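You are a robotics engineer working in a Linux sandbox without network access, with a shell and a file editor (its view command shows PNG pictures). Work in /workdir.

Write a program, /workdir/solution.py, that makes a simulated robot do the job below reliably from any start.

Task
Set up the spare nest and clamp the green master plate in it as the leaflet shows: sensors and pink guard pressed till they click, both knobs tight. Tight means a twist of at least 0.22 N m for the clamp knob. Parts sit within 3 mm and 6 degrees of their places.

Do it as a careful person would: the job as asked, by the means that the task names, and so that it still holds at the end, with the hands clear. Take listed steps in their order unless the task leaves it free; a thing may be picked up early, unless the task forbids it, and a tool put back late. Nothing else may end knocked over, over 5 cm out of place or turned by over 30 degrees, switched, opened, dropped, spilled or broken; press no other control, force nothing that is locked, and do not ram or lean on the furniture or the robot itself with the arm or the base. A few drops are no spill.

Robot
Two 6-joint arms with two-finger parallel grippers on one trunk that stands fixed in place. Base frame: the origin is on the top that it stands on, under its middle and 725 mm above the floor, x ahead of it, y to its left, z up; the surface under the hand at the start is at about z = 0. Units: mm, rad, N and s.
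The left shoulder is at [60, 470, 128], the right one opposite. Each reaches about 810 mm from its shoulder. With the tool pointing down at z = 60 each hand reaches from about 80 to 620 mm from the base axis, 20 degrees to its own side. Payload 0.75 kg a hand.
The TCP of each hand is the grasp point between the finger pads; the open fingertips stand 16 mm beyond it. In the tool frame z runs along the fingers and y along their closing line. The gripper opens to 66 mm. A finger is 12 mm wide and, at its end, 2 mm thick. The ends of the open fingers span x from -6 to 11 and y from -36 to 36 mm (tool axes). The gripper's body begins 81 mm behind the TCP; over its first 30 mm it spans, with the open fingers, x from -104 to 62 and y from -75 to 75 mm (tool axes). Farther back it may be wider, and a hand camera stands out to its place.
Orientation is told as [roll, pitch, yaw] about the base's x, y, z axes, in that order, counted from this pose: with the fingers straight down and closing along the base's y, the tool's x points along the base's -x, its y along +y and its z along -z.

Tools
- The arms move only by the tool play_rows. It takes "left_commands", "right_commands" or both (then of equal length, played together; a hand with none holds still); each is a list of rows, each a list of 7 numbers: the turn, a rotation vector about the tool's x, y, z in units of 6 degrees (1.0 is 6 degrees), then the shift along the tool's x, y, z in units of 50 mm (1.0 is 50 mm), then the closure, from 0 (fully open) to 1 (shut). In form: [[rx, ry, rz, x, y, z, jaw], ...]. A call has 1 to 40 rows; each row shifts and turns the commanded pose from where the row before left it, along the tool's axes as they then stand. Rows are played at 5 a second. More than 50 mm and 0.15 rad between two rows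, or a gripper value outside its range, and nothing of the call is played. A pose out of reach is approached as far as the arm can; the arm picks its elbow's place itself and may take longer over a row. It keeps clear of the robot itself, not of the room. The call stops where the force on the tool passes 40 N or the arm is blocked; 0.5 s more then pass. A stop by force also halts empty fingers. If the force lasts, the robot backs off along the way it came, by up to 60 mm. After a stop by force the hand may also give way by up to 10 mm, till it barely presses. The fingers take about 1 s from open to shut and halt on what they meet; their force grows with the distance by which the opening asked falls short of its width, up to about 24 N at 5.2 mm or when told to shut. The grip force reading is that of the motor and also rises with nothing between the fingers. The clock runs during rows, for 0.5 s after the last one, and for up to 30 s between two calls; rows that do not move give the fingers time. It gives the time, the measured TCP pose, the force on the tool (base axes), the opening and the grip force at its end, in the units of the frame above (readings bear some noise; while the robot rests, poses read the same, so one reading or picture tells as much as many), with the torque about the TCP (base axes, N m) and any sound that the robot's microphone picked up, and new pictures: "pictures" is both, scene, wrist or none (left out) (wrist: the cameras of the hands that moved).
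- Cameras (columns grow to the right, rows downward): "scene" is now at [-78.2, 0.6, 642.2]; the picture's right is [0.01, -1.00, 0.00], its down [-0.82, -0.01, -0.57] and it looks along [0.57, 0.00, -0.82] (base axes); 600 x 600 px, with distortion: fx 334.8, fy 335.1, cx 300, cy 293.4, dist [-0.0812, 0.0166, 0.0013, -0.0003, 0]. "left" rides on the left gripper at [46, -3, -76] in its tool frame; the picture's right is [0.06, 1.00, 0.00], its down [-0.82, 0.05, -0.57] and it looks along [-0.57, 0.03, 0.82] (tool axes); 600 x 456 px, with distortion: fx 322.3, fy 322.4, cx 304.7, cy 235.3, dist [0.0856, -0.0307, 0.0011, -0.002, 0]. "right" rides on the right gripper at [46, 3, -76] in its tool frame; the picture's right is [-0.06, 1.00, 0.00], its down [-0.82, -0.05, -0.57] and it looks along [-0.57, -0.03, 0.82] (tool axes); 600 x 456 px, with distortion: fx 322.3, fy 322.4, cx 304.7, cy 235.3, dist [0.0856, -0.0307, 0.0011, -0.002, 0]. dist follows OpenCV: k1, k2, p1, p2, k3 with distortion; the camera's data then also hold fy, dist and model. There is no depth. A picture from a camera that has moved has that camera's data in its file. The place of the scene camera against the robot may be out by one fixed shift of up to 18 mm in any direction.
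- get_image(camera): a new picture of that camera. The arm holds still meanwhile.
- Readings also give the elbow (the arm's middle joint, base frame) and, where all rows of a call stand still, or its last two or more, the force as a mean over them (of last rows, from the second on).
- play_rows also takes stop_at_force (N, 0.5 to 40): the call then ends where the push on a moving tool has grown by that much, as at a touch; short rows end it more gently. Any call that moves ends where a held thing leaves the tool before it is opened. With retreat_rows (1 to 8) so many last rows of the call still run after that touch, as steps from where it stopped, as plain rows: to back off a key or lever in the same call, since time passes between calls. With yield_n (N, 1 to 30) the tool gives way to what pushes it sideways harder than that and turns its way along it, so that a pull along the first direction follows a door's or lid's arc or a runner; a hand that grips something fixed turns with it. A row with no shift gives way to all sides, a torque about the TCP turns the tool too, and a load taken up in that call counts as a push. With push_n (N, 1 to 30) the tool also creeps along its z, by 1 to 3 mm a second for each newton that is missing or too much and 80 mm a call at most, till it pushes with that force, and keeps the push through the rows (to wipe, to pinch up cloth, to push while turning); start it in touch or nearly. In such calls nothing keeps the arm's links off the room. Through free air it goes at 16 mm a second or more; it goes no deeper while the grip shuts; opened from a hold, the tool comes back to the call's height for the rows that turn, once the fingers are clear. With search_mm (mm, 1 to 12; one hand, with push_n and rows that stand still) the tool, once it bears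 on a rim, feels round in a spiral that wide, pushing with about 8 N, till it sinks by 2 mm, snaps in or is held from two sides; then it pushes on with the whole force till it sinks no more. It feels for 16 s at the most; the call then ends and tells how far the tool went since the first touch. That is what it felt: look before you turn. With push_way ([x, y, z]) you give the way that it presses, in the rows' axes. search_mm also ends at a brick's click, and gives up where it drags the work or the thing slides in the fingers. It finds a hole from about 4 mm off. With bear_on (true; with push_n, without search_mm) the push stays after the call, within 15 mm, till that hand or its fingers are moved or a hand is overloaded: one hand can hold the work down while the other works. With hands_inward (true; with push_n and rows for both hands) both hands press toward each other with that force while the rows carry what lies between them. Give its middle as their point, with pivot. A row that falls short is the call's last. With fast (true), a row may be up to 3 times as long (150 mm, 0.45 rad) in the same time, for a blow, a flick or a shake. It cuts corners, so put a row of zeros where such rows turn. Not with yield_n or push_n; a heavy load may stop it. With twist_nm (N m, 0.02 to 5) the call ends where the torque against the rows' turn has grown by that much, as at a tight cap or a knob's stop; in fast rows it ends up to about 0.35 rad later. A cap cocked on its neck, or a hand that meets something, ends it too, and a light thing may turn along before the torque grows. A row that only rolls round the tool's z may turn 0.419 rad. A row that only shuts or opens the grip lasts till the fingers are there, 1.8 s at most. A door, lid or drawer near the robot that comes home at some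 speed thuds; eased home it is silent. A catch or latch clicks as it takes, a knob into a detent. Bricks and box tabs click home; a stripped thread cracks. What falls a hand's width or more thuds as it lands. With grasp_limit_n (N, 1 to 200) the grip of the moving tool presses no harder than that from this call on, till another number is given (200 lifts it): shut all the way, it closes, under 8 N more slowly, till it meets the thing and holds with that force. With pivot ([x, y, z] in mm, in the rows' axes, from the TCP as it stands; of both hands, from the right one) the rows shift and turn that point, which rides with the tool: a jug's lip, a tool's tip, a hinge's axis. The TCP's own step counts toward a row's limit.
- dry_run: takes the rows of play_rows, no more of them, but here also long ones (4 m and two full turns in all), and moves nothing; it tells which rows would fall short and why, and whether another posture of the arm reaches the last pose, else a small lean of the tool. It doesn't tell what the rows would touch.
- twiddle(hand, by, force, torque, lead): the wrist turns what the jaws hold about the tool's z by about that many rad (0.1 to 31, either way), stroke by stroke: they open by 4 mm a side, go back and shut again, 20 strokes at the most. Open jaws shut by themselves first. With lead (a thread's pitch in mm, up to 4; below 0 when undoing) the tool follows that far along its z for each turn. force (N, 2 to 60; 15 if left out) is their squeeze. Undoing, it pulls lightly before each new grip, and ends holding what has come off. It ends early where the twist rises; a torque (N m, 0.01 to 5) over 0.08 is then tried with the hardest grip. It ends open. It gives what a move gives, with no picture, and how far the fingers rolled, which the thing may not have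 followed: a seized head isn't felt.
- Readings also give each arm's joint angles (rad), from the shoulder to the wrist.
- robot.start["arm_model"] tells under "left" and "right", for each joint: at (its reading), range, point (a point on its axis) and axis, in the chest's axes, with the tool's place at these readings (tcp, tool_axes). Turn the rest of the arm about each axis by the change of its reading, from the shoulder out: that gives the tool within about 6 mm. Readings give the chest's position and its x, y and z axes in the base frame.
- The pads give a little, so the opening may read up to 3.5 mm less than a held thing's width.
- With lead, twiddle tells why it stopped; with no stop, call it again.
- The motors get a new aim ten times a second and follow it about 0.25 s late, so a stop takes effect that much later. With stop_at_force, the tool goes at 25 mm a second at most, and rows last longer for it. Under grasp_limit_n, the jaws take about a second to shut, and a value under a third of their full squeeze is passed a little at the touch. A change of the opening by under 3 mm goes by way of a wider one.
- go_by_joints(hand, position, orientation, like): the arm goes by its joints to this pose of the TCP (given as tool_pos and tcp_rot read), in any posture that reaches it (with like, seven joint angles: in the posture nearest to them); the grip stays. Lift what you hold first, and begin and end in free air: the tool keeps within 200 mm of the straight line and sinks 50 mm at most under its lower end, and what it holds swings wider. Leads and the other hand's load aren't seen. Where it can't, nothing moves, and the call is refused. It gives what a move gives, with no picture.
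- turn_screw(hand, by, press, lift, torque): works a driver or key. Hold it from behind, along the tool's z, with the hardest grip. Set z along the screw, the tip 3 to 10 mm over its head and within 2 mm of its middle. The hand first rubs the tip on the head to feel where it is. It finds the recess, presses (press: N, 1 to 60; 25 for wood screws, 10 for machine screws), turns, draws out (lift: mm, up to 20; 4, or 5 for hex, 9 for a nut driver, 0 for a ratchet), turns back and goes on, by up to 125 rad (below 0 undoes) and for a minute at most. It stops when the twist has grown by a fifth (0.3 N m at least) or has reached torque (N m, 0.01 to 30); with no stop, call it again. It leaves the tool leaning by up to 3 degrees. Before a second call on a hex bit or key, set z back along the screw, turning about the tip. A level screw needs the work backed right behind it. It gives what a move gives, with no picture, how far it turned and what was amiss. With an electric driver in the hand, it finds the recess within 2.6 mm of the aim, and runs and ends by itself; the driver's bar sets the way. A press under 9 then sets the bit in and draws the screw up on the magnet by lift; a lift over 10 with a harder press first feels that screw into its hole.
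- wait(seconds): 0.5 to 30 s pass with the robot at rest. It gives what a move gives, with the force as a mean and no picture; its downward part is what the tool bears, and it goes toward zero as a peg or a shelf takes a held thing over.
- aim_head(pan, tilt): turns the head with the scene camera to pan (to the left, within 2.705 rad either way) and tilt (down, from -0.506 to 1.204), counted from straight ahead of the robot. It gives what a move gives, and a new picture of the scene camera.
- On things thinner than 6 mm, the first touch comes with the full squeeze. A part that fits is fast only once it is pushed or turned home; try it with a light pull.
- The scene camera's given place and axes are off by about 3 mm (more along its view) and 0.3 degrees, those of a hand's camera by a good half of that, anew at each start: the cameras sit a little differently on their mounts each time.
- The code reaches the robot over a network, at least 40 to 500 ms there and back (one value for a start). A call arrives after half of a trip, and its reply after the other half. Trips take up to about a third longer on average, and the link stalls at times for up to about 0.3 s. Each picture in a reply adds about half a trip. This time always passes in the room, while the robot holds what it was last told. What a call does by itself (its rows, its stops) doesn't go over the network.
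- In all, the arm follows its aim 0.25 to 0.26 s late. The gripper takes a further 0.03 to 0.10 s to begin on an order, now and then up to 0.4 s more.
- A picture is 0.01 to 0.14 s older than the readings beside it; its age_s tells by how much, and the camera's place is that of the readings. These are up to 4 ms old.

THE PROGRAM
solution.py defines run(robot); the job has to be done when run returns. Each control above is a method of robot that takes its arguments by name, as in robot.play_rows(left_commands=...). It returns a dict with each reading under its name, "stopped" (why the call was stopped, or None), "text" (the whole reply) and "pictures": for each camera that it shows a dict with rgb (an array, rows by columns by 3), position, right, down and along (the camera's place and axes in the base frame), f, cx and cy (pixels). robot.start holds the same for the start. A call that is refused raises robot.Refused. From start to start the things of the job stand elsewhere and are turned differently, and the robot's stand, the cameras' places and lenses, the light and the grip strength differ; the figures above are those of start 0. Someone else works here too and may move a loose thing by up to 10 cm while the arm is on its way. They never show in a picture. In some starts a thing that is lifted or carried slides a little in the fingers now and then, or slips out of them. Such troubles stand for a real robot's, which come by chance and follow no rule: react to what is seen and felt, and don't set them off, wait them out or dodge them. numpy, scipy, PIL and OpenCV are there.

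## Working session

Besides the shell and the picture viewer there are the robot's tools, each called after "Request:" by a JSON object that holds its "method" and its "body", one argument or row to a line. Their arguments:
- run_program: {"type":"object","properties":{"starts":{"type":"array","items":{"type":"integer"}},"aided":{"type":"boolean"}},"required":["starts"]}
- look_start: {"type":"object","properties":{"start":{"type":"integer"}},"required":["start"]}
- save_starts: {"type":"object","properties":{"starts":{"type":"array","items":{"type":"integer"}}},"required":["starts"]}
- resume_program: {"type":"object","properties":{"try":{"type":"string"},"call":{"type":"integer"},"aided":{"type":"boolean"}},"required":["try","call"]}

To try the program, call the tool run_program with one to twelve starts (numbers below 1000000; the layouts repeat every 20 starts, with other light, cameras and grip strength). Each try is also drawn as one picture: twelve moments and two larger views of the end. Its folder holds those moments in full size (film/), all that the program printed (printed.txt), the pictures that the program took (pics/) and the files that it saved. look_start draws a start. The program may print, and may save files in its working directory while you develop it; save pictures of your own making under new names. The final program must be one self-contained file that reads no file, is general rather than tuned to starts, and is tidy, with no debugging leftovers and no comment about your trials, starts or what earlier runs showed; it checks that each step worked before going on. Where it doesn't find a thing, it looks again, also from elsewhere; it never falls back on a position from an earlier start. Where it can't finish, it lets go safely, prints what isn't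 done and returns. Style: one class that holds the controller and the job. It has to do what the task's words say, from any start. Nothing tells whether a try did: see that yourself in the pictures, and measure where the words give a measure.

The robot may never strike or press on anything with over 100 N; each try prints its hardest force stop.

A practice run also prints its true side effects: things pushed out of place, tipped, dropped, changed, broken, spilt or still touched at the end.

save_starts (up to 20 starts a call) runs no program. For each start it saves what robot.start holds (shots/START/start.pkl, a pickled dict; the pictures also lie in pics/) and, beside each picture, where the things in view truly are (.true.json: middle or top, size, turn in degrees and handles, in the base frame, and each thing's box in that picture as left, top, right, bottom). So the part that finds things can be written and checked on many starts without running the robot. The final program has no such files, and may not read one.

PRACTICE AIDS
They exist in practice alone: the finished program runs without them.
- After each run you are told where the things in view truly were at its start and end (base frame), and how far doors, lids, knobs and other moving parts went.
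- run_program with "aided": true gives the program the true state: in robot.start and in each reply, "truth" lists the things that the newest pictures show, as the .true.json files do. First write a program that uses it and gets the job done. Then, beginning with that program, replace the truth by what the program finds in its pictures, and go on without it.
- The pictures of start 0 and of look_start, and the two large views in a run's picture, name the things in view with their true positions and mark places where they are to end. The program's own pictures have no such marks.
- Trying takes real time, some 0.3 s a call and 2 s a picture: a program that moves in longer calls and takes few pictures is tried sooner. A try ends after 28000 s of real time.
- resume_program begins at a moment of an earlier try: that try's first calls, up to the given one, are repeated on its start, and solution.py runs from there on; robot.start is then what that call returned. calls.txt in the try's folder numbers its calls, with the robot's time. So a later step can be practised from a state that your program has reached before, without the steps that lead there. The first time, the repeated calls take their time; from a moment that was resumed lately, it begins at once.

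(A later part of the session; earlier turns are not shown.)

View /workdir/tmp/dist.png

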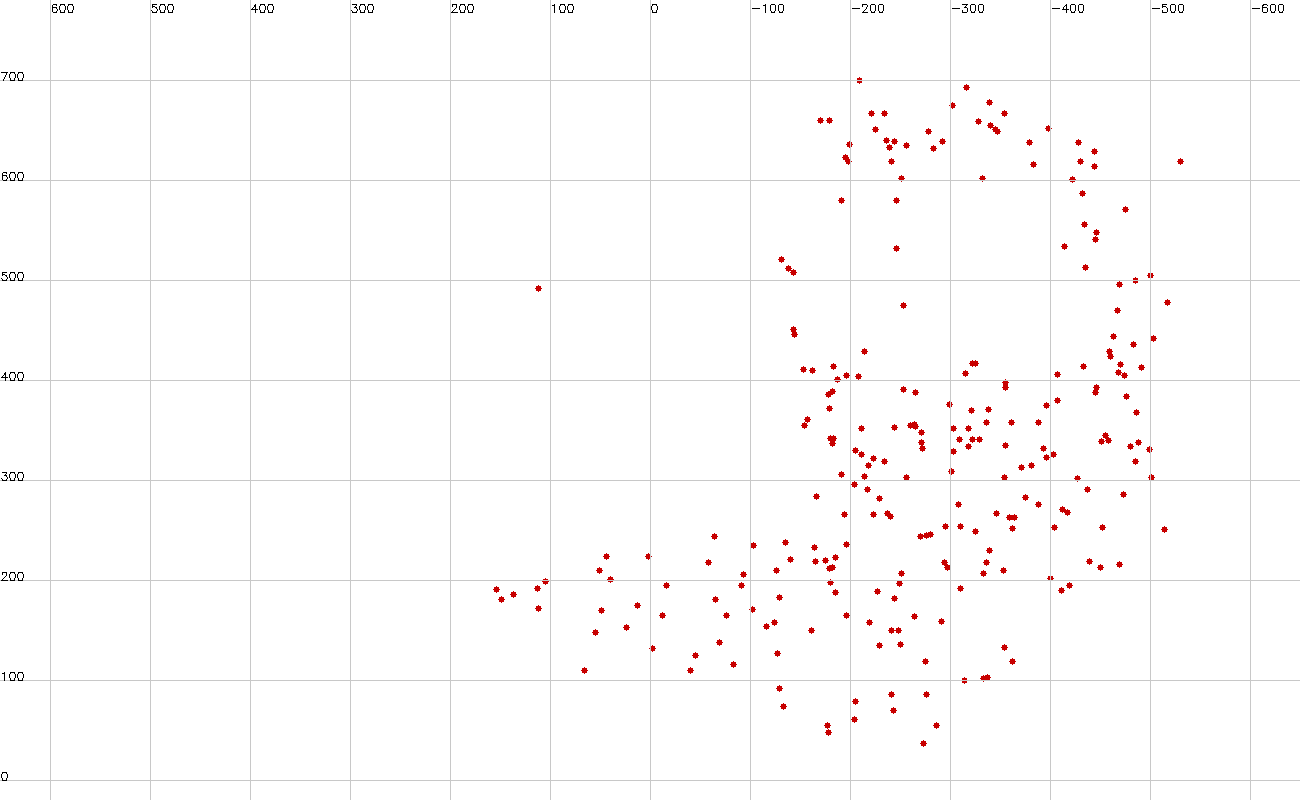

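```bash
cd /workdir; python3 -c "
import cv2, numpy as np
ims=[cv2.resize(cv2.imread(f'shots/{i}/pics/000_scene.png')[100:440,180:580],None,fx=1.2,fy=1.2,interpolation=cv2.INTER_CUBIC) for i in range(12,20)]
cv2.imwrite(f'tmp/m12.png',np.vstack([np.hstack(ims[:4]),np.hstack(ims[4:])]))
"
```

```text
(no output)
```

View /workdir/tmp/m12.png

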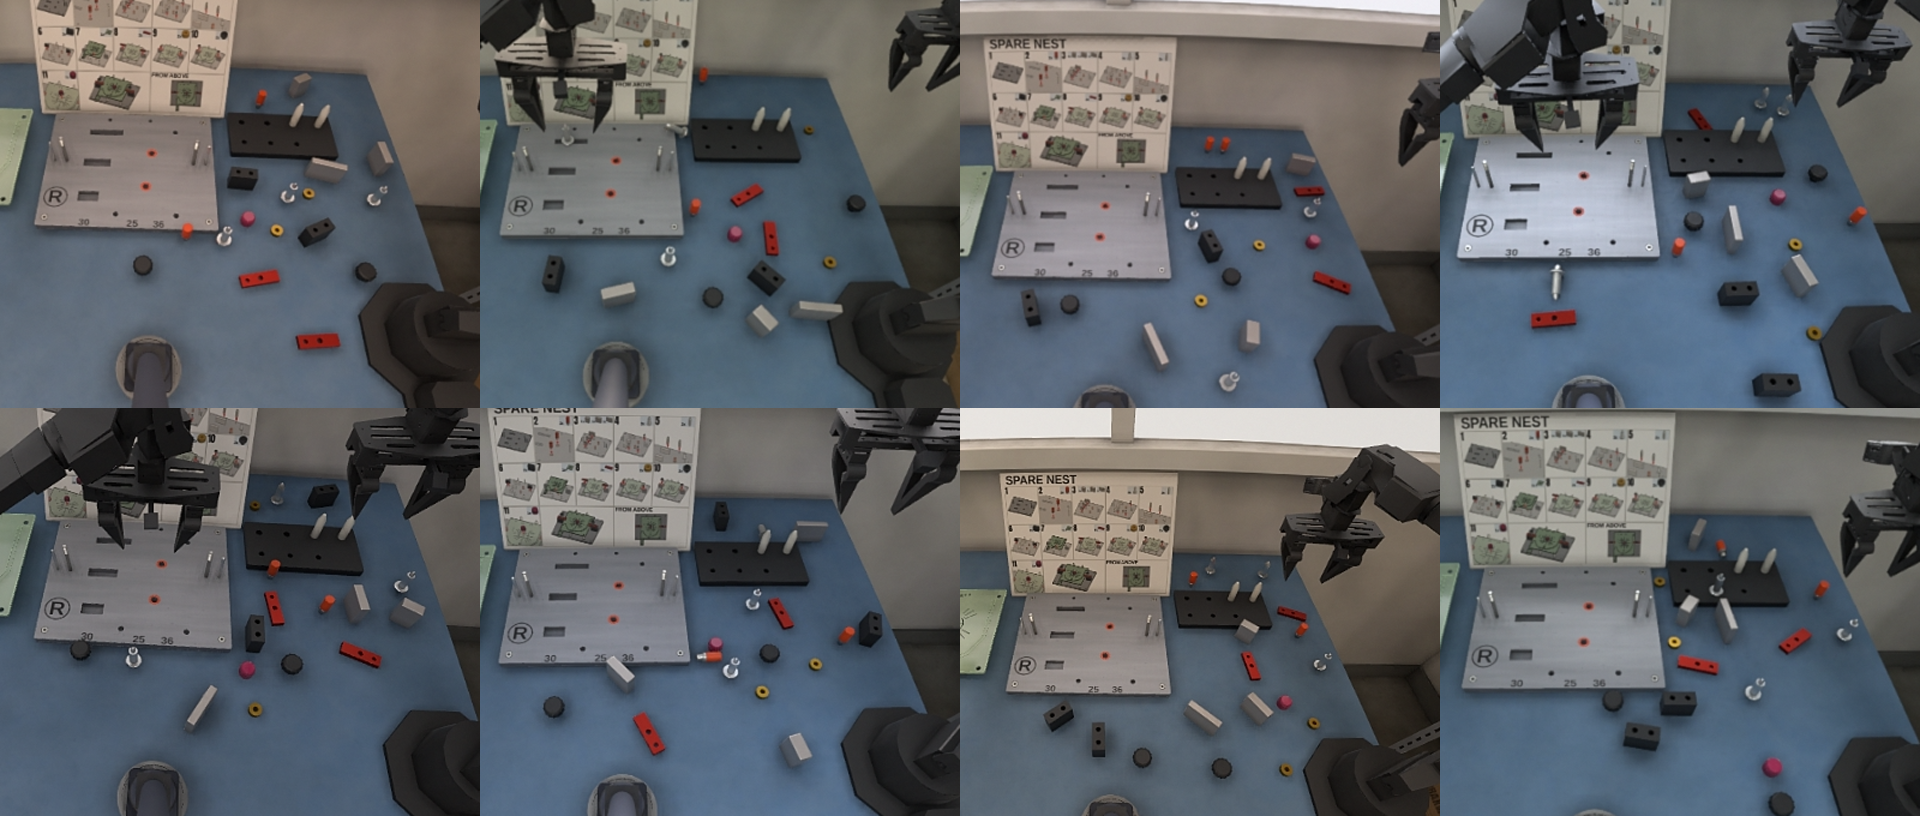

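```bash
cd /workdir; mkdir -p lib; cat > lib/geo.py <<'EOF'
import numpy as np, cv2, pickle, json
from scipy.spatial.transform import Rotation as Rot
def load(i): return pickle.load(open(f'/workdir/shots/{i}/start.pkl','rb'))
def K(p): return np.array([[p['f'],0,p['cx']],[0,p['fy'],p['cy']],[0,0,1.]])
def Rc(p): return np.array([p['right'],p['down'],p['along']],float).T
def rays(p,uv):
    n=cv2.undistortPoints(np.array(uv,float).reshape(-1,1,2),K(p),np.array(p['dist'],float)).reshape(-1,2)
    return np.c_[n,np.ones(len(n))]@Rc(p).T
def onplane(p,uv,z):
    d=rays(p,uv); o=np.array(p['position']); return o+d*((z-o[2])/d[:,2])[:,None]
def proj(p,X):
    c=(np.array(X,float).reshape(-1,3)-p['position'])@Rc(p)
    return cv2.projectPoints(c,np.zeros(3),np.zeros(3),K(p),np.array(p['dist'],float))[0].reshape(-1,2)
def tri(ps,uvs):
    A=np.zeros((3,3));b=np.zeros(3)
    for p,uv in zip(ps,uvs):
        d=rays(p,[uv])[0];d/=np.linalg.norm(d);M=np.eye(3)-np.outer(d,d);A+=M;b+=M@p['position']
    return np.linalg.solve(A,b)
EOF
python3 -c "
import sys; sys.path.insert(0,'lib')
from geo import *
np.set_printoptions(precision=1,suppress=True)
p=load(0)['pictures']['scene']
print(onplane(p,[(200,326),(362,327),(218,232),(352,232)],12))
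print(onplane(p,[(207,231),(365,231)],0))
for z in (200,250,300): print(onplane(p,[(196,108),(373,108)],z))
print(onplane(p,[(97,191),(482,192),(65,492),(540,498)],0))
print(onplane(p,[(366,227),(452,227),(370,262),(462,262)],15))
print(onplane(p,[(115,227),(199,227),(180,308),(96,306),(68,337),(83,337)],48))
"

```

```text
[[ 268.5  218.9   12. ]
 [ 269.  -129.7   12. ]
 [ 550.2  221.7   12. ]
 [ 552.2 -131.4   12. ]]
[[ 566.1  256.5    0. ]
 [ 568.5 -169.4    0. ]]
[[ 839.6  292.   200. ]
 [ 839.6 -191.2  200. ]]
[[ 735.9  259.1  250. ]
 [ 735.8 -169.5  250. ]]
[[ 632.1  226.1  300. ]
 [ 632.  -147.8  300. ]]
[[ 743.7  634.6    0. ]
 [ 745.2 -551.1    0. ]
 [ -55.   407.     0. ]
 [ -58.7 -411.7    0. ]]
[[ 568.3 -169.7   15. ]
 [ 573.8 -404.5   15. ]
 [ 447.6 -166.4   15. ]
 [ 451.1 -397.9   15. ]]
[[534.9 482.   48. ]
 [532.2 260.3  48. ]
 [291.4 256.9  48. ]
 [294.6 444.4  48. ]
 [219.2 478.3  48. ]
 [219.8 445.7  48. ]]
```

```bash
cd /workdir; cat > lib/ex.py <<'EOF'
import numpy as np, pickle, cv2
from scipy.spatial.transform import Rotation as Rot
np.set_printoptions(precision=3,suppress=True,linewidth=200)
R0=np.diag([-1.,1,-1])
def rpy2R(r): return Rot.from_euler('xyz',r).as_matrix()@R0
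def R2rpy(R): return Rot.from_matrix(R@R0).as_euler('xyz')
class Ex:
    def __init__(s,robot):
        s.r=robot; s.last=robot.start; s.log=[('start',{},robot.start)]
        s.cmd={h:(np.array(s.last[h+'_tool_pos'],float),rpy2R(s.last[h+'_tcp_rot'])) for h in('left','right')}
        s.jaw={'left':0.,'right':0.}
    def call(s,name,**k):
        o=getattr(s.r,name)(**k); s.last=o; s.log.append((name,k,o)); return o
    def pose(s,h): return np.array(s.last[h+'_tool_pos'],float),rpy2R(s.last[h+'_tcp_rot'])
    def rows(s,h,p,R,step=40,rot=0.14,frm=None):
        p0,Ra=frm or s.cmd[h]; p=np.array(p,float)
        w=Rot.from_matrix(Ra.T@R).as_rotvec()
        n=int(max(1,np.ceil(np.linalg.norm(p-p0)/step),np.ceil(np.linalg.norm(w)/rot)))
        out=[];Rk=Ra
        for i in range(n):
            out.append([*(w/n/np.radians(6)),*(Rk.T@(p-p0)/n/50),s.jaw[h]])
            Rk=Rk@Rot.from_rotvec(w/n).as_matrix()
        return [[float(v) for v in r] for r in out]
    def go(s,h,p,R,still=0,step=40,**k):
        rows=s.rows(h,p,R,step)+[[0,0,0,0,0,0,s.jaw[h]]]*still
        s.cmd[h]=(np.array(p,float),R)
        for i in range(0,len(rows),40):
            o=s.call('play_rows',**{h+'_commands':rows[i:i+40]},**k)
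        q,Q=s.pose(h)
        print(h,'t',o['time_s'],'cmd',s.cmd[h][0],R2rpy(R),'err',q-p,Rot.from_matrix(Q@R.T).as_rotvec(),'F',o[h+'_contact_force'],o['stopped'])
        return o
    def save(s): pickle.dump(s.log,open('log.pkl','wb'))
EOF
cat > mk.sh <<'EOF'
#!/bin/bash
cat lib/ex.py $1 > solution.py
EOF
chmod +x mk.sh; mkdir -p exp; cat > exp/e1.py <<'EOF'
def run(robot):
    e=Ex(robot)
    print([m for m in dir(robot) if not m.startswith('_')])
    R=rpy2R([0,-0.37,0])
    cam=np.array([46,3,-76.])
    n=np.array([-0.83,0,0.56]); up=np.array([0.56,0,0.83]); base=np.array([567,0,0.])
    first=True
    for h,pts in (('right',[(-90,270),(30,270),(30,180),(-90,180),(-90,100),(30,100)]),('left',[(180,270),(180,180),(180,100)])):
        for y,u in pts:
            c=base+up*(u+20)+n*165+[0,y,0]
            o=e.go(h,c-R@cam,R,still=2,pictures='wrist')
            if first: print(o['text']); first=False
        e.go(h,[300,-400 if h=='right' else 400,300],R0)
    e.save()
EOF
./mk.sh exp/e1.py
```

```text
(no output)
```

Request:
{"method": "run_program", "body": {
  "starts": [0]
}}

```text
start 0: the program ran to its end; ended at 24 s after 11 calls; force stops 0; side effects: none; picture: runs/002_start0/film.png
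truly, at the start (base frame, mm): nest pin middle [276.0, -388.0, 29.0], turned 64.0 degrees; nest pin middle [235.0, -103.0, 29.0], turned 138.0 degrees; nest pin middle [329.0, -303.0, 29.0], turned 164.0 degrees; guide post middle [533.0, -311.0, 41.0], turned -90.0 degrees; guide post middle [533.0, -369.0, 41.0], turned -90.0 degrees; long rest block middle [322.0, -223.0, 25.0], turned 94.0 degrees; medium rest block middle [286.0, -473.0, 25.0], turned 49.0 degrees; short rest block middle [619.0, -430.0, 25.0], turned -171.0 degrees; clamp pillar middle [183.0, -129.0, 22.0], turned 99.0 degrees; clamp finger middle [92.0, -129.0, 5.0], turned -132.0 degrees; brass collar middle [505.0, -500.0, 5.0], turned -103.0 degrees; clamp pillar middle [191.0, 154.0, 22.0], turned 174.0 degrees; clamp finger middle [119.0, -275.0, 5.0], turned 72.0 degrees; brass collar middle [667.0, -221.0, 5.0], turned 161.0 degrees; green master plate middle [366.0, 380.0, 48.0], turned -90.0 degrees; orange sensor middle [326.0, -403.0, 23.0], turned -132.0 degrees
truly, at the end (base frame, mm): nest pin middle [276.0, -388.0, 29.0], turned 64.0 degrees; nest pin middle [235.0, -103.0, 29.0], turned 138.0 degrees; nest pin middle [329.0, -303.0, 29.0], turned 164.0 degrees; guide post middle [533.0, -311.0, 41.0], turned -90.0 degrees; guide post middle [533.0, -369.0, 41.0], turned -90.0 degrees; long rest block middle [322.0, -223.0, 25.0], turned 94.0 degrees; medium rest block middle [286.0, -473.0, 25.0], turned 49.0 degrees; short rest block middle [619.0, -430.0, 25.0], turned -171.0 degrees; clamp pillar middle [183.0, -129.0, 22.0], turned 99.0 degrees; clamp finger middle [92.0, -129.0, 5.0], turned -132.0 degrees; brass collar middle [505.0, -500.0, 5.0], turned -103.0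 degrees; clamp pillar middle [191.0, 154.0, 22.0], turned 174.0 degrees; clamp finger middle [119.0, -275.0, 5.0], turned 72.0 degrees; brass collar middle [667.0, -221.0, 5.0], turned 161.0 degrees; green master plate middle [366.0, 380.0, 48.0], turned -90.0 degrees; orange sensor middle [326.0, -403.0, 23.0], turned -132.0 degrees
['Refused', 'start']
right t 2.4 cmd [662.82  -93.    278.877] [ 0.   -0.37  0.  ] err [-186.52  -108.2     42.223] [-0.001  0.176 -0.008] F [-0.2, -1.0, 1.3] None
time_s: 2.4
left_tool_pos: [396.1, 470.7, 204.6]
left_tcp_rot: [0.002, 0.009, 0.0]
left_contact_force: [0.2, -0.4, -0.2]
left_torque: [0.0, 0.15, 0.01]
left_grip_width: 66.1
left_grasp_force: 0.0
left_joint angles: [-0.002, -0.068, 0.0, 1.73, -0.002, 1.491, -0.003]
left_elbow: [98.8, 470.4, 431.3]
right_tool_pos: [476.3, -201.2, 321.1]
right_tcp_rot: [-0.002, -0.194, -0.007]
right_contact_force: [-0.2, -1.0, 1.3]
right_torque: [-0.04, 0.28, 0.03]
right_grip_width: 66.0
right_grasp_force: 0.1
right_joint angles: [0.62, 0.661, 0.0, 0.229, -0.131, 2.093, 0.55]
right_elbow: [248.6, -335.3, 327.7]
right hand out of reach, approached as far as the arm can: row 8 (row 8: the arm is stretched; short by 33.0 mm and 0.017 rad)
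right joints allow a turn about the tool's z of: [2.443, -3.491]
chest position: [-0.1, -0.0, 128.0]
chest axes: [[1.0, 0.0, 0.0], [0.0, 1.0, 0.0], [0.0, 0.0, 1.0]]
head pan, tilt: [0.007, 0.969]
right t 3.5 cmd [662.82   27.    278.877] [ 0.   -0.37  0.  ] err [-186.92  -226.7     44.423] [ 0.003  0.168 -0.004] F [-3.2, -3.8, -1.0] None
right t 5.7 cmd [612.42   27.    204.177] [ 0.   -0.37  0.  ] err [-197.82  -223.      37.223] [-0.02   0.196 -0.004] F [12.7, 10.3, 6.8] None
right t 7.6 cmd [612.42  -93.    204.177] [ 0.   -0.37  0.  ] err [-200.62  -224.8     43.523] [-0.012  0.194 -0.003] F [12.1, 7.7, 5.6] None
right t 9.5 cmd [567.62  -93.    137.777] [ 0.   -0.37  0.  ] err [-209.22  -228.3     52.723] [-0.009  0.19  -0.003] F [10.6, 5.1, 3.0] None
right t 11.4 cmd [567.62   27.    137.777] [ 0.   -0.37  0.  ] err [-211.42  -227.8     59.523] [-0.003  0.174 -0.001] F [-7.7, -10.3, -5.3] None
right t 14.9 cmd [ 300. -400.  300.] [0. 0. 0.] err [-146.8 -162.7   67.7] [0.007 0.103 0.002] F [-2.6, 3.7, -11.7] None
left t 17.4 cmd [662.82  177.    278.877] [ 0.   -0.37  0.  ] err [-83.02   90.1   -21.777] [ 0.003  0.119 -0.001] F [-7.1, 3.4, -2.1] None
left t 19.5 cmd [612.42  177.    204.177] [ 0.   -0.37  0.  ] err [-90.72   91.7   -32.777] [0.021 0.154 0.001] F [4.0, -1.5, -4.2] None
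left t 21.4 cmd [567.62  177.    137.777] [ 0.   -0.37  0.  ] err [-96.72   90.6   -23.077] [0.017 0.138 0.001] F [13.0, -6.9, 0.3] None
left t 24.3 cmd [300. 400. 300.] [0. 0. 0.] err [-76.8  88.2  12.5] [-0.002  0.119 -0.002] F [-0.4, -0.7, -6.4] None
```

```bash
cd /workdir; ls runs/002_start0 runs/002_start0/*/ | head -60; cat runs/002_start0/calls.txt | head -5 | cut -c1-300; cat > lib/kin.py <<'EOF'
import numpy as np
from scipy.spatial.transform import Rotation as Rot
class Kin:
    def __init__(s,start,h):
        m=start['arm_model'][h]; idx=[0,1,3,4,5,6]
        s.at=np.array(m['at'])[idx]; s.rng=np.array(m['range'])[idx]
        s.pt=np.array(m['point'])[idx]+start['chest position']; s.ax=np.array(m['axis'])[idx]
        s.ax/=np.linalg.norm(s.ax,axis=1)[:,None]
        s.p=np.array(m['tcp'])+start['chest position']; s.R=Rot.from_matrix(np.array(m['tool_axes']).T).as_matrix()
    def fk(s,q,full=False):
        R=np.eye(3);t=np.zeros(3);P=[];A=[]
        for i in range(6):
            P.append(R@s.pt[i]+t);A.append(R@s.ax[i])
            Q=Rot.from_rotvec(s.ax[i]*(q[i]-s.at[i])).as_matrix()
            t=t+R@(s.pt[i]-Q@s.pt[i]);R=R@Q
        p=R@s.p+t;R=R@s.R
        if full:
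            P=np.array(P);A=np.array(A)
            return p,R,np.vstack([np.cross(A,p-P).T,A.T]),P
        return p,R
    def ik(s,p,R,q=None):
        q=np.array(s.at if q is None else q,float)
        W=np.array([1,1,1,200,200,200.])
        for it in range(60):
            a,B,J,_=s.fk(q,True)
            e=np.r_[p-a,Rot.from_matrix(R@B.T).as_rotvec()]*W
            if np.linalg.norm(e)<0.05: break
            J=J*W[:,None]
            d=np.linalg.solve(J.T@J+100*np.eye(6),J.T@e)
            q=np.clip(q+d*min(1,0.4/np.abs(d).max()),s.rng[:,0],s.rng[:,1])
        return q,np.linalg.norm(e)
EOF
python3 -c "
import sys; sys.path.insert(0,'lib')
from kin import *; from ex import *
L=pickle.load(open('runs/002_start0/log.pkl','rb'))
for h in ('right','left'):
  k=Kin(L[0][2],h)
  p,R,J,P=k.fk(np.zeros(6),True); print(p,R,P,J[3:].T,sep='\n')
  for n,a,o in L:
    q=np.array(o[h+'_joint angles'])[[0,1,3,4,5,6]]
    p,R=k.fk(q); print(q,p-o[h+'_tool_pos'],R2rpy(R)-o[h+'_tcp_rot'])
print(L[2][2].keys())
for n,a,o in L[1:]: print([l for l in o['text'].split('\n') if 'reach' in l])
"
```

```text
runs/002_start0:
calls.txt
film
film.png
log.pkl
pics
printed.txt
solution.py

runs/002_start0/film/:
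00_0s.png
01_0s.png
02_6s.png
03_6s.png
04_12s.png
05_12s.png
06_18s.png
07_18s.png
08_24s.png
09_24s.png
10_24s.png
11_24s.png

runs/002_start0/pics/:
000_left.json
000_left.png
000_right.json
000_right.png
000_scene.json
000_scene.png
001_right.json
001_right.png
002_right.json
002_right.png
003_right.json
003_right.png
005_right.json
005_right.png
006_right.json
006_right.png
007_right.json
007_right.png
010_left.json
010_left.png
012_left.json
012_left.png
013_left.json
013_left.png
1 2.4 s play_rows
2 3.5 s play_rows
3 5.7 s play_rows
4 7.6 s play_rows
5 9.5 s play_rows
[ 119.408 -470.023  927.701]
[[ 1.    -0.001 -0.001]
 [ 0.001  1.    -0.   ]
 [ 0.001  0.     1.   ]]
[[  59.9   -470.      80.   ]
 [  59.9   -470.     128.   ]
 [ 119.494 -470.051  428.035]
 [ 119.472 -469.979  627.992]
 [ 119.53  -470.041  727.996]
 [ 119.481 -470.017  832.699]]
[[ 0.  0.  1.]
 [ 0.  1.  0.]
 [ 0.  1. -0.]
 [-0. -0.  1.]
 [ 0.  1.  0.]
 [ 0. -0.  1.]]
[ 0.616 -0.291  1.395 -0.002  2.047  0.614] [-0.02   0.254 -0.321] [0.    0.003 0.002]
[ 0.62   0.661  0.229 -0.131  2.093  0.55 ] [-0.302  0.376 -0.094] [-0.     0.002  0.002]
[ 0.623  0.658  0.229 -0.133  2.086  0.552] [ 0.164  0.216 -0.539] [-0.001  0.    -0.   ]
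[ 0.716  0.229  1.237 -0.129  1.559  0.709] [-0.077  0.358 -0.06 ] [-0.001  0.001  0.   ]
[ 0.454 -0.023  1.543 -0.089  1.468  0.456] [-0.035 -0.215  0.275] [-0.001 -0.002  0.001]
[ 0.52  -0.175  1.902 -0.101  1.265  0.545] [-0.137 -0.082  0.136] [ 0.     0.001 -0.001]
[ 0.81   0.051  1.627 -0.148  1.335  0.834] [-0.398 -0.036 -0.743] [-0.003  0.001  0.001]
[-0.691 -0.565  1.6   -0.073  2.19  -0.733] [0.013 0.175 0.071] [ 0.001 -0.001 -0.   ]
[-0.695 -0.564  1.597 -0.075  2.19  -0.737] [-0.186  0.021 -0.115] [-0.001 -0.001  0.   ]
[-0.695 -0.564  1.595 -0.075  2.19  -0.737] [-0.217  0.064  0.067] [-0.    -0.001  0.   ]
[-0.695 -0.562  1.593 -0.075  2.192 -0.737] [-0.073 -0.034  0.118] [0.001 0.001 0.   ]
[-0.695 -0.562  1.593 -0.075  2.192 -0.737] [-0.073 -0.134 -0.282] [0.001 0.001 0.   ]
[119.24  470.004 927.781]
[[ 1.     0.001 -0.001]
 [-0.001  1.     0.   ]
 [ 0.001 -0.     1.   ]]
[[ 59.9   470.     80.   ]
 [ 59.9   470.    128.   ]
 [119.392 470.025 428.055]
 [119.369 470.046 628.067]
 [119.357 469.957 728.073]
 [119.351 470.024 832.878]]
[[ 0.  0. -1.]
 [ 0.  1.  0.]
 [ 0.  1.  0.]
 [ 0. -0. -1.]
 [-0.  1. -0.]
 [ 0. -0. -1.]]
[-0.002 -0.068  1.73  -0.002  1.491 -0.003] [-0.522  0.381 -0.182] [ 0.     0.002 -0.   ]
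[-0.002 -0.068  1.73  -0.002  1.491 -0.003] [-0.622  0.381 -0.182] [ 0.     0.002 -0.   ]
[-0.002 -0.068  1.73  -0.002  1.491 -0.003] [-0.622  0.381 -0.182] [ 0.     0.002 -0.   ]
[-0.002 -0.068  1.73  -0.002  1.489 -0.003] [-0.322  0.382 -0.186] [ 0. -0. -0.]
[-0.002 -0.068  1.73  -0.002  1.489 -0.003] [-0.322  0.382 -0.086] [ 0.     0.002 -0.   ]
[-0.002 -0.068  1.73  -0.002  1.489 -0.003] [-0.322  0.382 -0.086] [ 0.     0.002 -0.   ]
[-0.002 -0.068  1.73  -0.002  1.489 -0.003] [-0.422  0.382 -0.086] [ 0.     0.002 -0.   ]
[-0.002 -0.068  1.73  -0.002  1.489 -0.003] [-0.422  0.382 -0.086] [ 0.     0.002 -0.   ]
[ 0.408  0.778  0.267 -0.106  1.866  0.363] [0.033 0.23  0.023] [ 0.001 -0.     0.   ]
[ 0.456  0.382  1.25  -0.117  1.326  0.469] [-0.058  0.079 -0.472] [ 0.001 -0.001 -0.002]
[ 0.513  0.257  1.632 -0.147  1.063  0.571] [-0.154  0.375  0.231] [ 0.    -0.001  0.001]
[-0.099 -0.52   1.777 -0.01   2.004 -0.105] [-0.069 -0.163 -0.197] [-0.001 -0.     0.   ]
dict_keys(['stopped', 'text', 'time_s', 'left_tool_pos', 'left_tcp_rot', 'left_contact_force', 'left_torque', 'left_grip_width', 'left_grasp_force', 'left_joint angles', 'left_elbow', 'right_tool_pos', 'right_tcp_rot', 'right_contact_force', 'right_torque', 'right_grip_width', 'right_grasp_force', 'right_joint angles', 'right_elbow', 'right hand out of reach, approached as far as the arm can', "right joints allow a turn about the tool's z of", 'chest position', 'chest axes', 'head pan, tilt', 'pictures'])
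['right hand out of reach, approached as far as the arm can: row 8 (row 8: the arm is stretched; short by 33.0 mm and 0.017 rad)']
['right hand out of reach, approached as far as the arm can: row 1 (row 1: the arm is stretched; short by 38.0 mm and 0.0 rad)']
[]
[]
[]
[]
['right hand out of reach, approached as far as the arm can: row 13 (row 13: joint 5 at its end (1 is at the shoulder); short by 38.0 mm and 0.035 rad)']
['left hand out of reach, approached as far as the arm can: row 8 (row 8: the arm is stretched; short by 14.0 mm and 0.017 rad)']
[]
[]
[]
```

```bash
cd /workdir; cat >> lib/ex.py <<'EOF'
def Rz(a): return Rot.from_rotvec([0,0,a]).as_matrix()
def Ry(a): return Rot.from_rotvec([0,a,0]).as_matrix()
def Rx(a): return Rot.from_rotvec([a,0,0]).as_matrix()
SH={'left':np.array([60,470,128.]),'right':np.array([60,-470,128.])}
LO=np.array([-3.054,-1.815,0.035,-3.054,-1.8326,-3.054]); HI=np.array([3.054,1.2217,3.1067,3.054,2.199,3.054])
def ik(h,p,R):
    w=np.array(p)-199.7*R[:,2]-SH[h]
    q1=np.arctan2(w[1],w[0]); r=np.hypot(w[0],w[1]); d=np.linalg.norm(w)
    a=np.hypot(59.5,300); b=300.; off=np.arctan2(59.5,300)
    c=(d*d-a*a-b*b)/(2*a*b)
    if abs(c)>1: return None
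    e=np.arccos(c); q3=e+off
    q2=np.arctan2(r,w[2])-np.arctan2(b*np.sin(e),a+b*np.cos(e))-off
    M=(Rz(q1)@Ry(q2+q3)).T@R
    q5=np.arccos(np.clip(M[2,2],-1,1)); q4=np.arctan2(M[1,2],M[0,2]); q6=np.arctan2(M[2,1],-M[2,0])
    return np.array([q1,q2,q3,q4,q5,q6])
def ok(h,p,R,m=0.05):
    q=ik(h,p,R)
    return q is not None and np.all(q>LO+m) and np.all(q<HI-m) and q[2]>0.45
def q7(h,q):
    s=1 if h=='right' else -1
    return [s*q[0],q[1],0.,q[2],s*q[3],q[4],s*q[5]]
EOF
cat > exp/e1.py <<'EOF'
def viewpose(h,target,dirn,dist):
    cam=np.array([46,3,-76.]); a=np.array([-0.57,0,0.82]); a/=np.linalg.norm(a)
    best=None
    base=Rot.align_vectors([dirn],[a])[0]
    for t in np.arange(0,6.28,0.1):
        R=(Rot.from_rotvec(dirn*t)*base).as_matrix()
        p=target-dirn*dist-R@cam
        if not ok(h,p,R): continue
        q=ik(h,p,R)
        box=np.array([[x,y,z] for x in(-104,70) for y in (-75,75) for z in(-81,-130)]+[[0,36,16],[0,-36,16]])@R.T+p
        clear=min(box[:,2].min()-80,((box-[567,0,0])@[-0.83,0,0.56]).min())
        if clear<30 or q[4]<0.3: continue
        c=abs(q[3])*0.3+abs(q[5])*0.1-min(clear,60)/60
        if best is None or c<best[0]: best=(c,p,R,q,clear)
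    return best
def run(robot):
    e=Ex(robot)
    n=np.array([-0.83,0,0.56]); n/=np.linalg.norm(n); up=np.array([0.56,0,0.83]); base=np.array([567,0,0.])
    for h,pts in (('right',[(-100,230),(-10,230),(-10,140),(-100,140),(-100,60),(0,60)]),('left',[(190,230),(90,230),(90,140),(190,140),(190,60),(90,60)])):
        for y,u in pts:
            b=None
            for dist,t in ((160,0),(160,.2),(180,.2),(180,.4),(200,.4),(230,.4),(260,.4)):
                for d in (-n+[0,0,-t],-n+[0,0,t],-n+[0,t if h=='right' else -t,0]):
                    d=d/np.linalg.norm(d)
                    b=b or viewpose(h,base+up*u+[0,y,0],d,dist)
            if b is None: print('none',h,y,u); continue
            print(b[1],b[3],b[4])
            if robot.start.get('dry'): continue
            try:
                o=e.call('go_by_joints',hand=h,position=b[1].tolist(),orientation=R2rpy(b[2]).tolist(),like=q7(h,b[3]))
            except robot.Refused as x:
                print('refused',x); continue
            q,Q=e.pose(h); print(o['time_s'],'err',q-b[1],Rot.from_matrix(Q@b[2].T).as_rotvec(),o['stopped'])
            e.call('get_image',camera=h)
        if robot.start.get('dry'): continue
        e.call('go_by_joints',hand=h,position=[350,-450 if h=='right' else 450,250],orientation=[0,0,0])
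    e.save()
EOF
./mk.sh exp/e1.py; cd tmp; python3 -c "
import sys; sys.path.insert(0,'..')
from solution import *
class R: start=pickle.load(open('../shots/0/start.pkl','rb'))
print(q7('right',ik('right',R.start['right_tool_pos'],rpy2R(R.start['right_tcp_rot']))))
R.start['dry']=1
run(R)"
```

```text
[np.float64(0.6168662607886449), np.float64(-0.2924423054288806), 0.0, np.float64(1.3950616291487026), np.float64(-0.004453848837891322), np.float64(2.045473692483612), np.float64(0.6168329951789908)]
[633.555 -96.902 226.196] [0.531 0.802 0.516 0.18  1.069 1.251] 58.27518814682687
[634.766  -4.619 227.991] [0.671 0.896 0.482 0.057 0.709 1.823] 58.275188146826935
[582.998  -7.472 151.263] [0.719 0.873 0.61  0.024 0.942 1.377] 35.832700388497585
[ 582.769 -101.209  150.925] [ 0.642  0.842  0.564 -0.093  1.322  0.862] 47.52554371508907
[ 503.738 -102.425  152.899] [ 0.701  0.811  0.56  -0.026  1.652  0.776] 54.66768788027554
[503.602   1.933 152.782] [0.777 0.812 0.634 0.135 1.222 1.407] 41.79595504731719
[635.288 184.133 228.765] [-0.413  0.735  0.555 -0.164  1.275 -0.909] 58.27518814682687
[636.674  83.64  230.82 ] [-0.546  0.829  0.472 -0.182  1.038 -1.331] 58.27518814682685
[583.98   85.121 152.719] [-0.653  0.878  0.498  0.066  1.316 -0.931] 47.19228629752156
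[583.125 187.    151.452] [-0.56   0.668  0.866  0.201  1.296 -0.585] 56.53386036306293
[523.559 187.    130.378] [-0.569  0.633  0.957  0.057  1.463 -0.573] 34.46614394314879
[504.428  86.029 153.495] [-0.711  0.854  0.48  -0.006  1.654 -0.857] 53.39605939275128
```

Request:
{"method": "run_program", "body": {
  "starts": [0]
}}

```text
start 0: the program ran to its end; ended at 29 s after 26 calls; force stops 0; side effects: none; picture: runs/003_start0/film.png
truly, at the start (base frame, mm): nest pin middle [276.0, -388.0, 29.0], turned 64.0 degrees; nest pin middle [235.0, -103.0, 29.0], turned 138.0 degrees; nest pin middle [329.0, -303.0, 29.0], turned 164.0 degrees; guide post middle [533.0, -311.0, 41.0], turned -90.0 degrees; guide post middle [533.0, -369.0, 41.0], turned -90.0 degrees; long rest block middle [322.0, -223.0, 25.0], turned 94.0 degrees; medium rest block middle [286.0, -473.0, 25.0], turned 49.0 degrees; short rest block middle [619.0, -430.0, 25.0], turned -171.0 degrees; clamp pillar middle [183.0, -129.0, 22.0], turned 99.0 degrees; clamp finger middle [92.0, -129.0, 5.0], turned -132.0 degrees; brass collar middle [505.0, -500.0, 5.0], turned -103.0 degrees; clamp pillar middle [191.0, 154.0, 22.0], turned 174.0 degrees; clamp finger middle [119.0, -275.0, 5.0], turned 72.0 degrees; brass collar middle [667.0, -221.0, 5.0], turned 161.0 degrees; green master plate middle [366.0, 380.0, 48.0], turned -90.0 degrees; orange sensor middle [326.0, -403.0, 23.0], turned -132.0 degrees
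truly, at the end (base frame, mm): nest pin middle [276.0, -388.0, 29.0], turned 64.0 degrees; nest pin middle [235.0, -103.0, 29.0], turned 138.0 degrees; nest pin middle [329.0, -303.0, 29.0], turned 164.0 degrees; guide post middle [533.0, -311.0, 41.0], turned -90.0 degrees; guide post middle [533.0, -369.0, 41.0], turned -90.0 degrees; long rest block middle [322.0, -223.0, 25.0], turned 94.0 degrees; medium rest block middle [286.0, -473.0, 25.0], turned 49.0 degrees; short rest block middle [619.0, -430.0, 25.0], turned -171.0 degrees; clamp pillar middle [183.0, -129.0, 22.0], turned 99.0 degrees; clamp finger middle [92.0, -129.0, 5.0], turned -132.0 degrees; brass collar middle [505.0, -500.0, 5.0], turned -103.0 degrees; clamp pillar middle [191.0, 154.0, 22.0], turned 174.0 degrees; clamp finger middle [119.0, -275.0, 5.0], turned 72.0 degrees; brass collar middle [667.0, -221.0, 5.0], turned 161.0 degrees; green master plate middle [366.0, 380.0, 48.0], turned -90.0 degrees; orange sensor middle [326.0, -403.0, 23.0], turned -132.0 degrees
[633.555 -96.902 226.196] [0.531 0.802 0.516 0.18  1.069 1.251] 58.27518814682687
2.2 err [-1.655  0.602 -7.596] [-0.014  0.016  0.004] None
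[634.766  -4.619 227.991] [0.671 0.896 0.482 0.057 0.709 1.823] 58.275188146826935
4.0 err [  0.234  -1.481 -13.991] [-0.024  0.021  0.   ] None
[582.998  -7.472 151.263] [0.719 0.873 0.61  0.024 0.942 1.377] 35.832700388497585
5.7 err [ 1.502 -0.428 -9.463] [-0.001  0.012 -0.012] None
[ 582.769 -101.209  150.925] [ 0.642  0.842  0.564 -0.093  1.322  0.862] 47.52554371508907
7.5 err [ -1.669   1.109 -34.825] [-0.029  0.048 -0.005] None
[ 503.738 -102.425  152.899] [ 0.701  0.811  0.56  -0.026  1.652  0.776] 54.66768788027554
9.7 err [  1.362  -1.375 -32.699] [-0.043  0.044 -0.008] None
[503.602   1.933 152.782] [0.777 0.812 0.634 0.135 1.222 1.407] 41.79595504731719
11.8 err [  1.198  -2.433 -26.282] [-0.039  0.026 -0.   ] None
[635.288 184.133 228.765] [-0.413  0.735  0.555 -0.164  1.275 -0.909] 58.27518814682687
16.7 err [  0.012   2.467 -10.465] [ 0.021  0.02  -0.004] None
[636.674  83.64  230.82 ] [-0.546  0.829  0.472 -0.182  1.038 -1.331] 58.27518814682685
18.4 err [ -0.574   2.66  -13.02 ] [ 0.021  0.022 -0.004] None
[583.98   85.121 152.719] [-0.653  0.878  0.498  0.066  1.316 -0.931] 47.19228629752156
20.1 err [ 0.62  -0.821 -7.319] [-0.005  0.007  0.007] None
[583.125 187.    151.452] [-0.56   0.668  0.866  0.201  1.296 -0.585] 56.53386036306293
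21.9 err [ -0.025  -1.9   -29.252] [0.022 0.042 0.005] None
[523.559 187.    130.378] [-0.569  0.633  0.957  0.057  1.463 -0.573] 34.46614394314879
23.8 err [  2.541   1.6   -25.678] [0.023 0.03  0.007] None
[504.428  86.029 153.495] [-0.711  0.854  0.48  -0.006  1.654 -0.857] 53.39605939275128
26.1 err [-0.528  1.871 -8.795] [ 0.016  0.01  -0.001] None
```

```bash
cd /workdir; python3 -c "
import cv2,glob,numpy as np
fs=sorted(glob.glob('runs/003_start0/pics/*.png'))[3:]
print(fs)
ims=[cv2.imread(f) for f in fs]
cv2.imwrite('tmp/a.png',np.vstack([np.hstack(ims[i:i+3]) for i in (0,3)]))
cv2.imwrite('tmp/b.png',np.vstack([np.hstack(ims[i:i+3]) for i in (6,9)]))
"
```

```text
['runs/003_start0/pics/002_right.png', 'runs/003_start0/pics/004_right.png', 'runs/003_start0/pics/007_right.png', 'runs/003_start0/pics/009_right.png', 'runs/003_start0/pics/011_right.png', 'runs/003_start0/pics/014_right.png', 'runs/003_start0/pics/017_left.png', 'runs/003_start0/pics/020_left.png', 'runs/003_start0/pics/022_left.png', 'runs/003_start0/pics/024_left.png', 'runs/003_start0/pics/027_left.png', 'runs/003_start0/pics/029_left.png']
```

View /workdir/tmp/a.png

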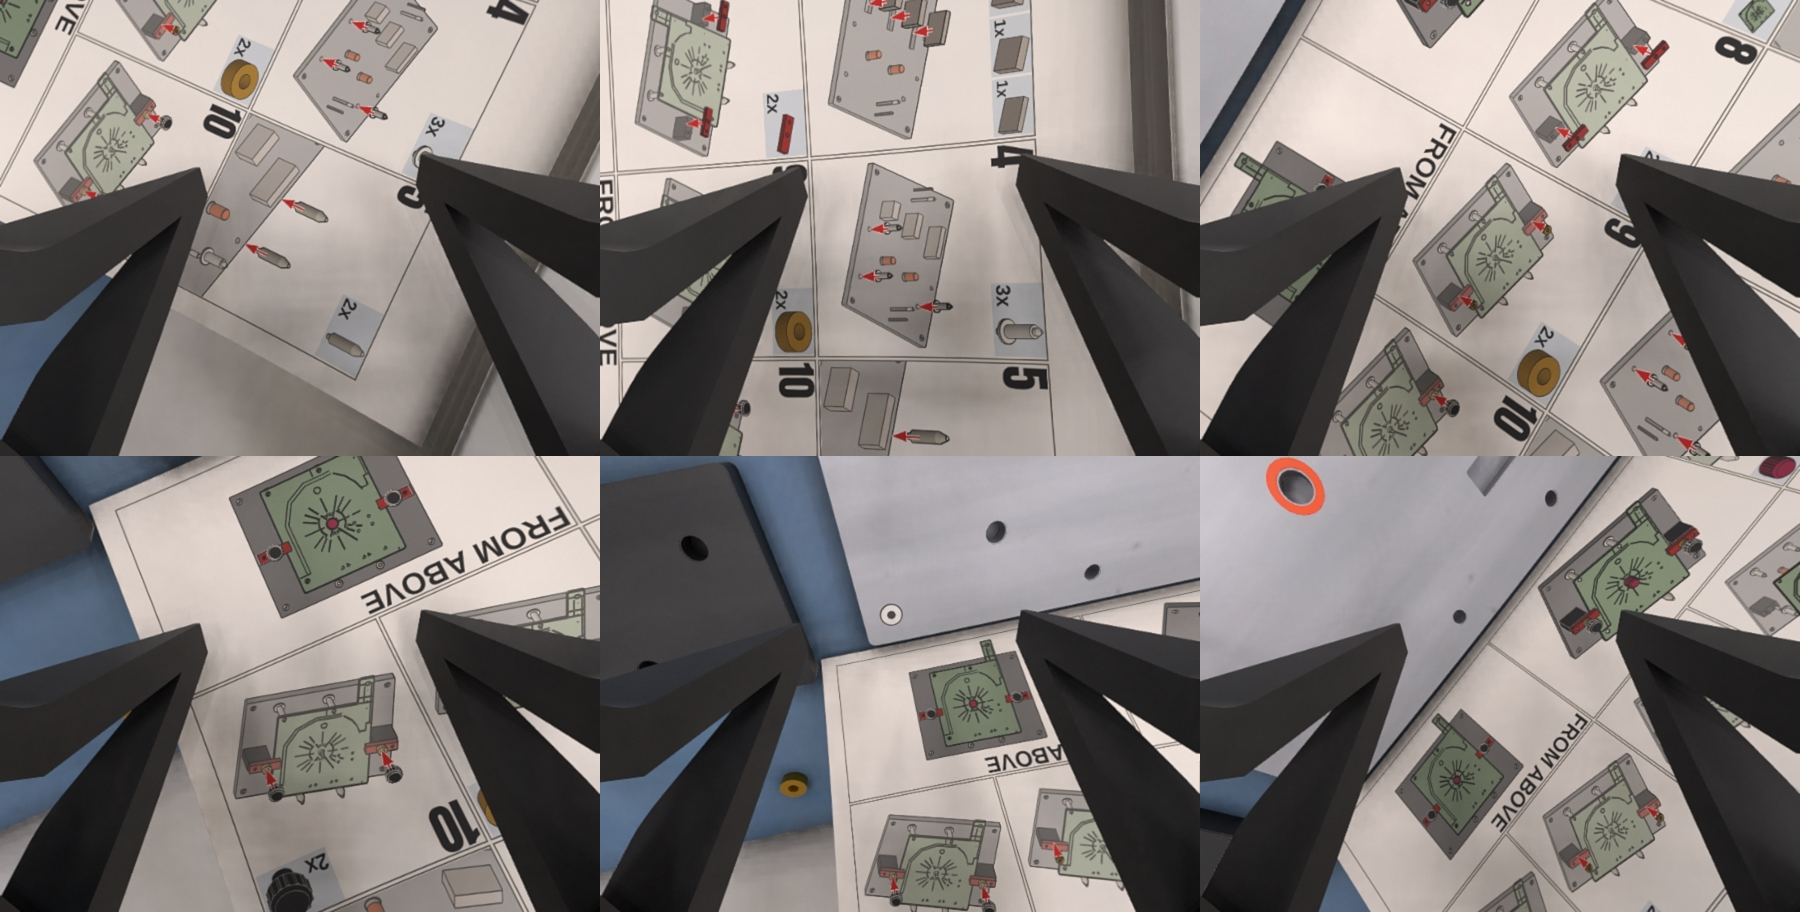

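```bash
cd /workdir; cat > tmp/stitch.py <<'EOF'
import sys; sys.path.insert(0,'lib')
from geo import *
L=pickle.load(open('runs/003_start0/log.pkl','rb'))
P=[list(o['pictures'].values())[0] for n,a,o in L if n=='get_image']
S=4.
up=np.array([0.56,0,0.83]); base=np.array([567,0,0.])
yy,uu=np.meshgrid(np.arange(290,-200,-1/S),np.arange(340,-30,-1/S))
X=base+uu[...,None]*up+yy[...,None]*np.array([0,1,0])
def pj(p,X):
    c=(X-p['position'])@Rc(p); x=c[...,0]/c[...,2]; y=c[...,1]/c[...,2]; r=x*x+y*y
    k1,k2,p1,p2,_=p['dist']; f=1+k1*r+k2*r*r
    u=(x*f+2*p1*x*y+p2*(r+2*x*x))*p['f']+p['cx']; v=(y*f+p1*(r+2*y*y)+2*p2*x*y)*p['fy']+p['cy']
    u[(r>1.5)|(c[...,2]<0)]=-10
    return u.astype('f4'),v.astype('f4'),c[...,2]
m=np.full((456,600),255,np.uint8)
cv2.fillPoly(m,[np.array([(0,215),(200,148),(218,195),(110,456),(0,456)]),np.array([(600,185),(415,148),(398,195),(490,456),(600,456)])],0)
W=[];M=[];D=[]
for p in P:
    u,v,d=pj(p,X); W.append(cv2.remap(p['rgb'][...,::-1].copy(),u,v,cv2.INTER_CUBIC)); M.append(cv2.remap(m,u,v,cv2.INTER_NEAREST)); D.append(d.astype('f4'))
sift=cv2.SIFT_create()
order=[2,1,0,3,5,4,8,7,6,9,10,11]
out=None
for i in order:
    if out is None: out=W[i].copy(); best=np.where(M[i]>0,D[i],1e9); continue
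    k1,d1=sift.detectAndCompute(W[i],M[i]); k2,d2=sift.detectAndCompute(out,(best<1e8).astype(np.uint8))
    ms=[a for a,b in cv2.BFMatcher().knnMatch(d1,d2,k=2) if a.distance<.85*b.distance and np.hypot(*np.subtract(k1[a.queryIdx].pt,k2[a.trainIdx].pt))<120]
    H,inl=cv2.findHomography(np.float32([k1[a.queryIdx].pt for a in ms]),np.float32([k2[a.trainIdx].pt for a in ms]),cv2.RANSAC,3)
    print(i,len(ms),inl.sum())
    sz=out.shape[1::-1]
    w=cv2.warpPerspective(W[i],H,sz); d=np.where(cv2.warpPerspective(M[i],H,sz)==255,cv2.warpPerspective(D[i],H,sz),1e9)
    s=d<best; out[s]=w[s]; best[s]=d[s]
cv2.imwrite('tmp/leaflet.png',out)
EOF
python3 tmp/stitch.py
```

```text
1 252 219
0 184 158
3 154 132
5 299 286
4 210 195
8 297 275
7 96 88
6 14 10
9 140 130
10 84 76
11 252 232
```

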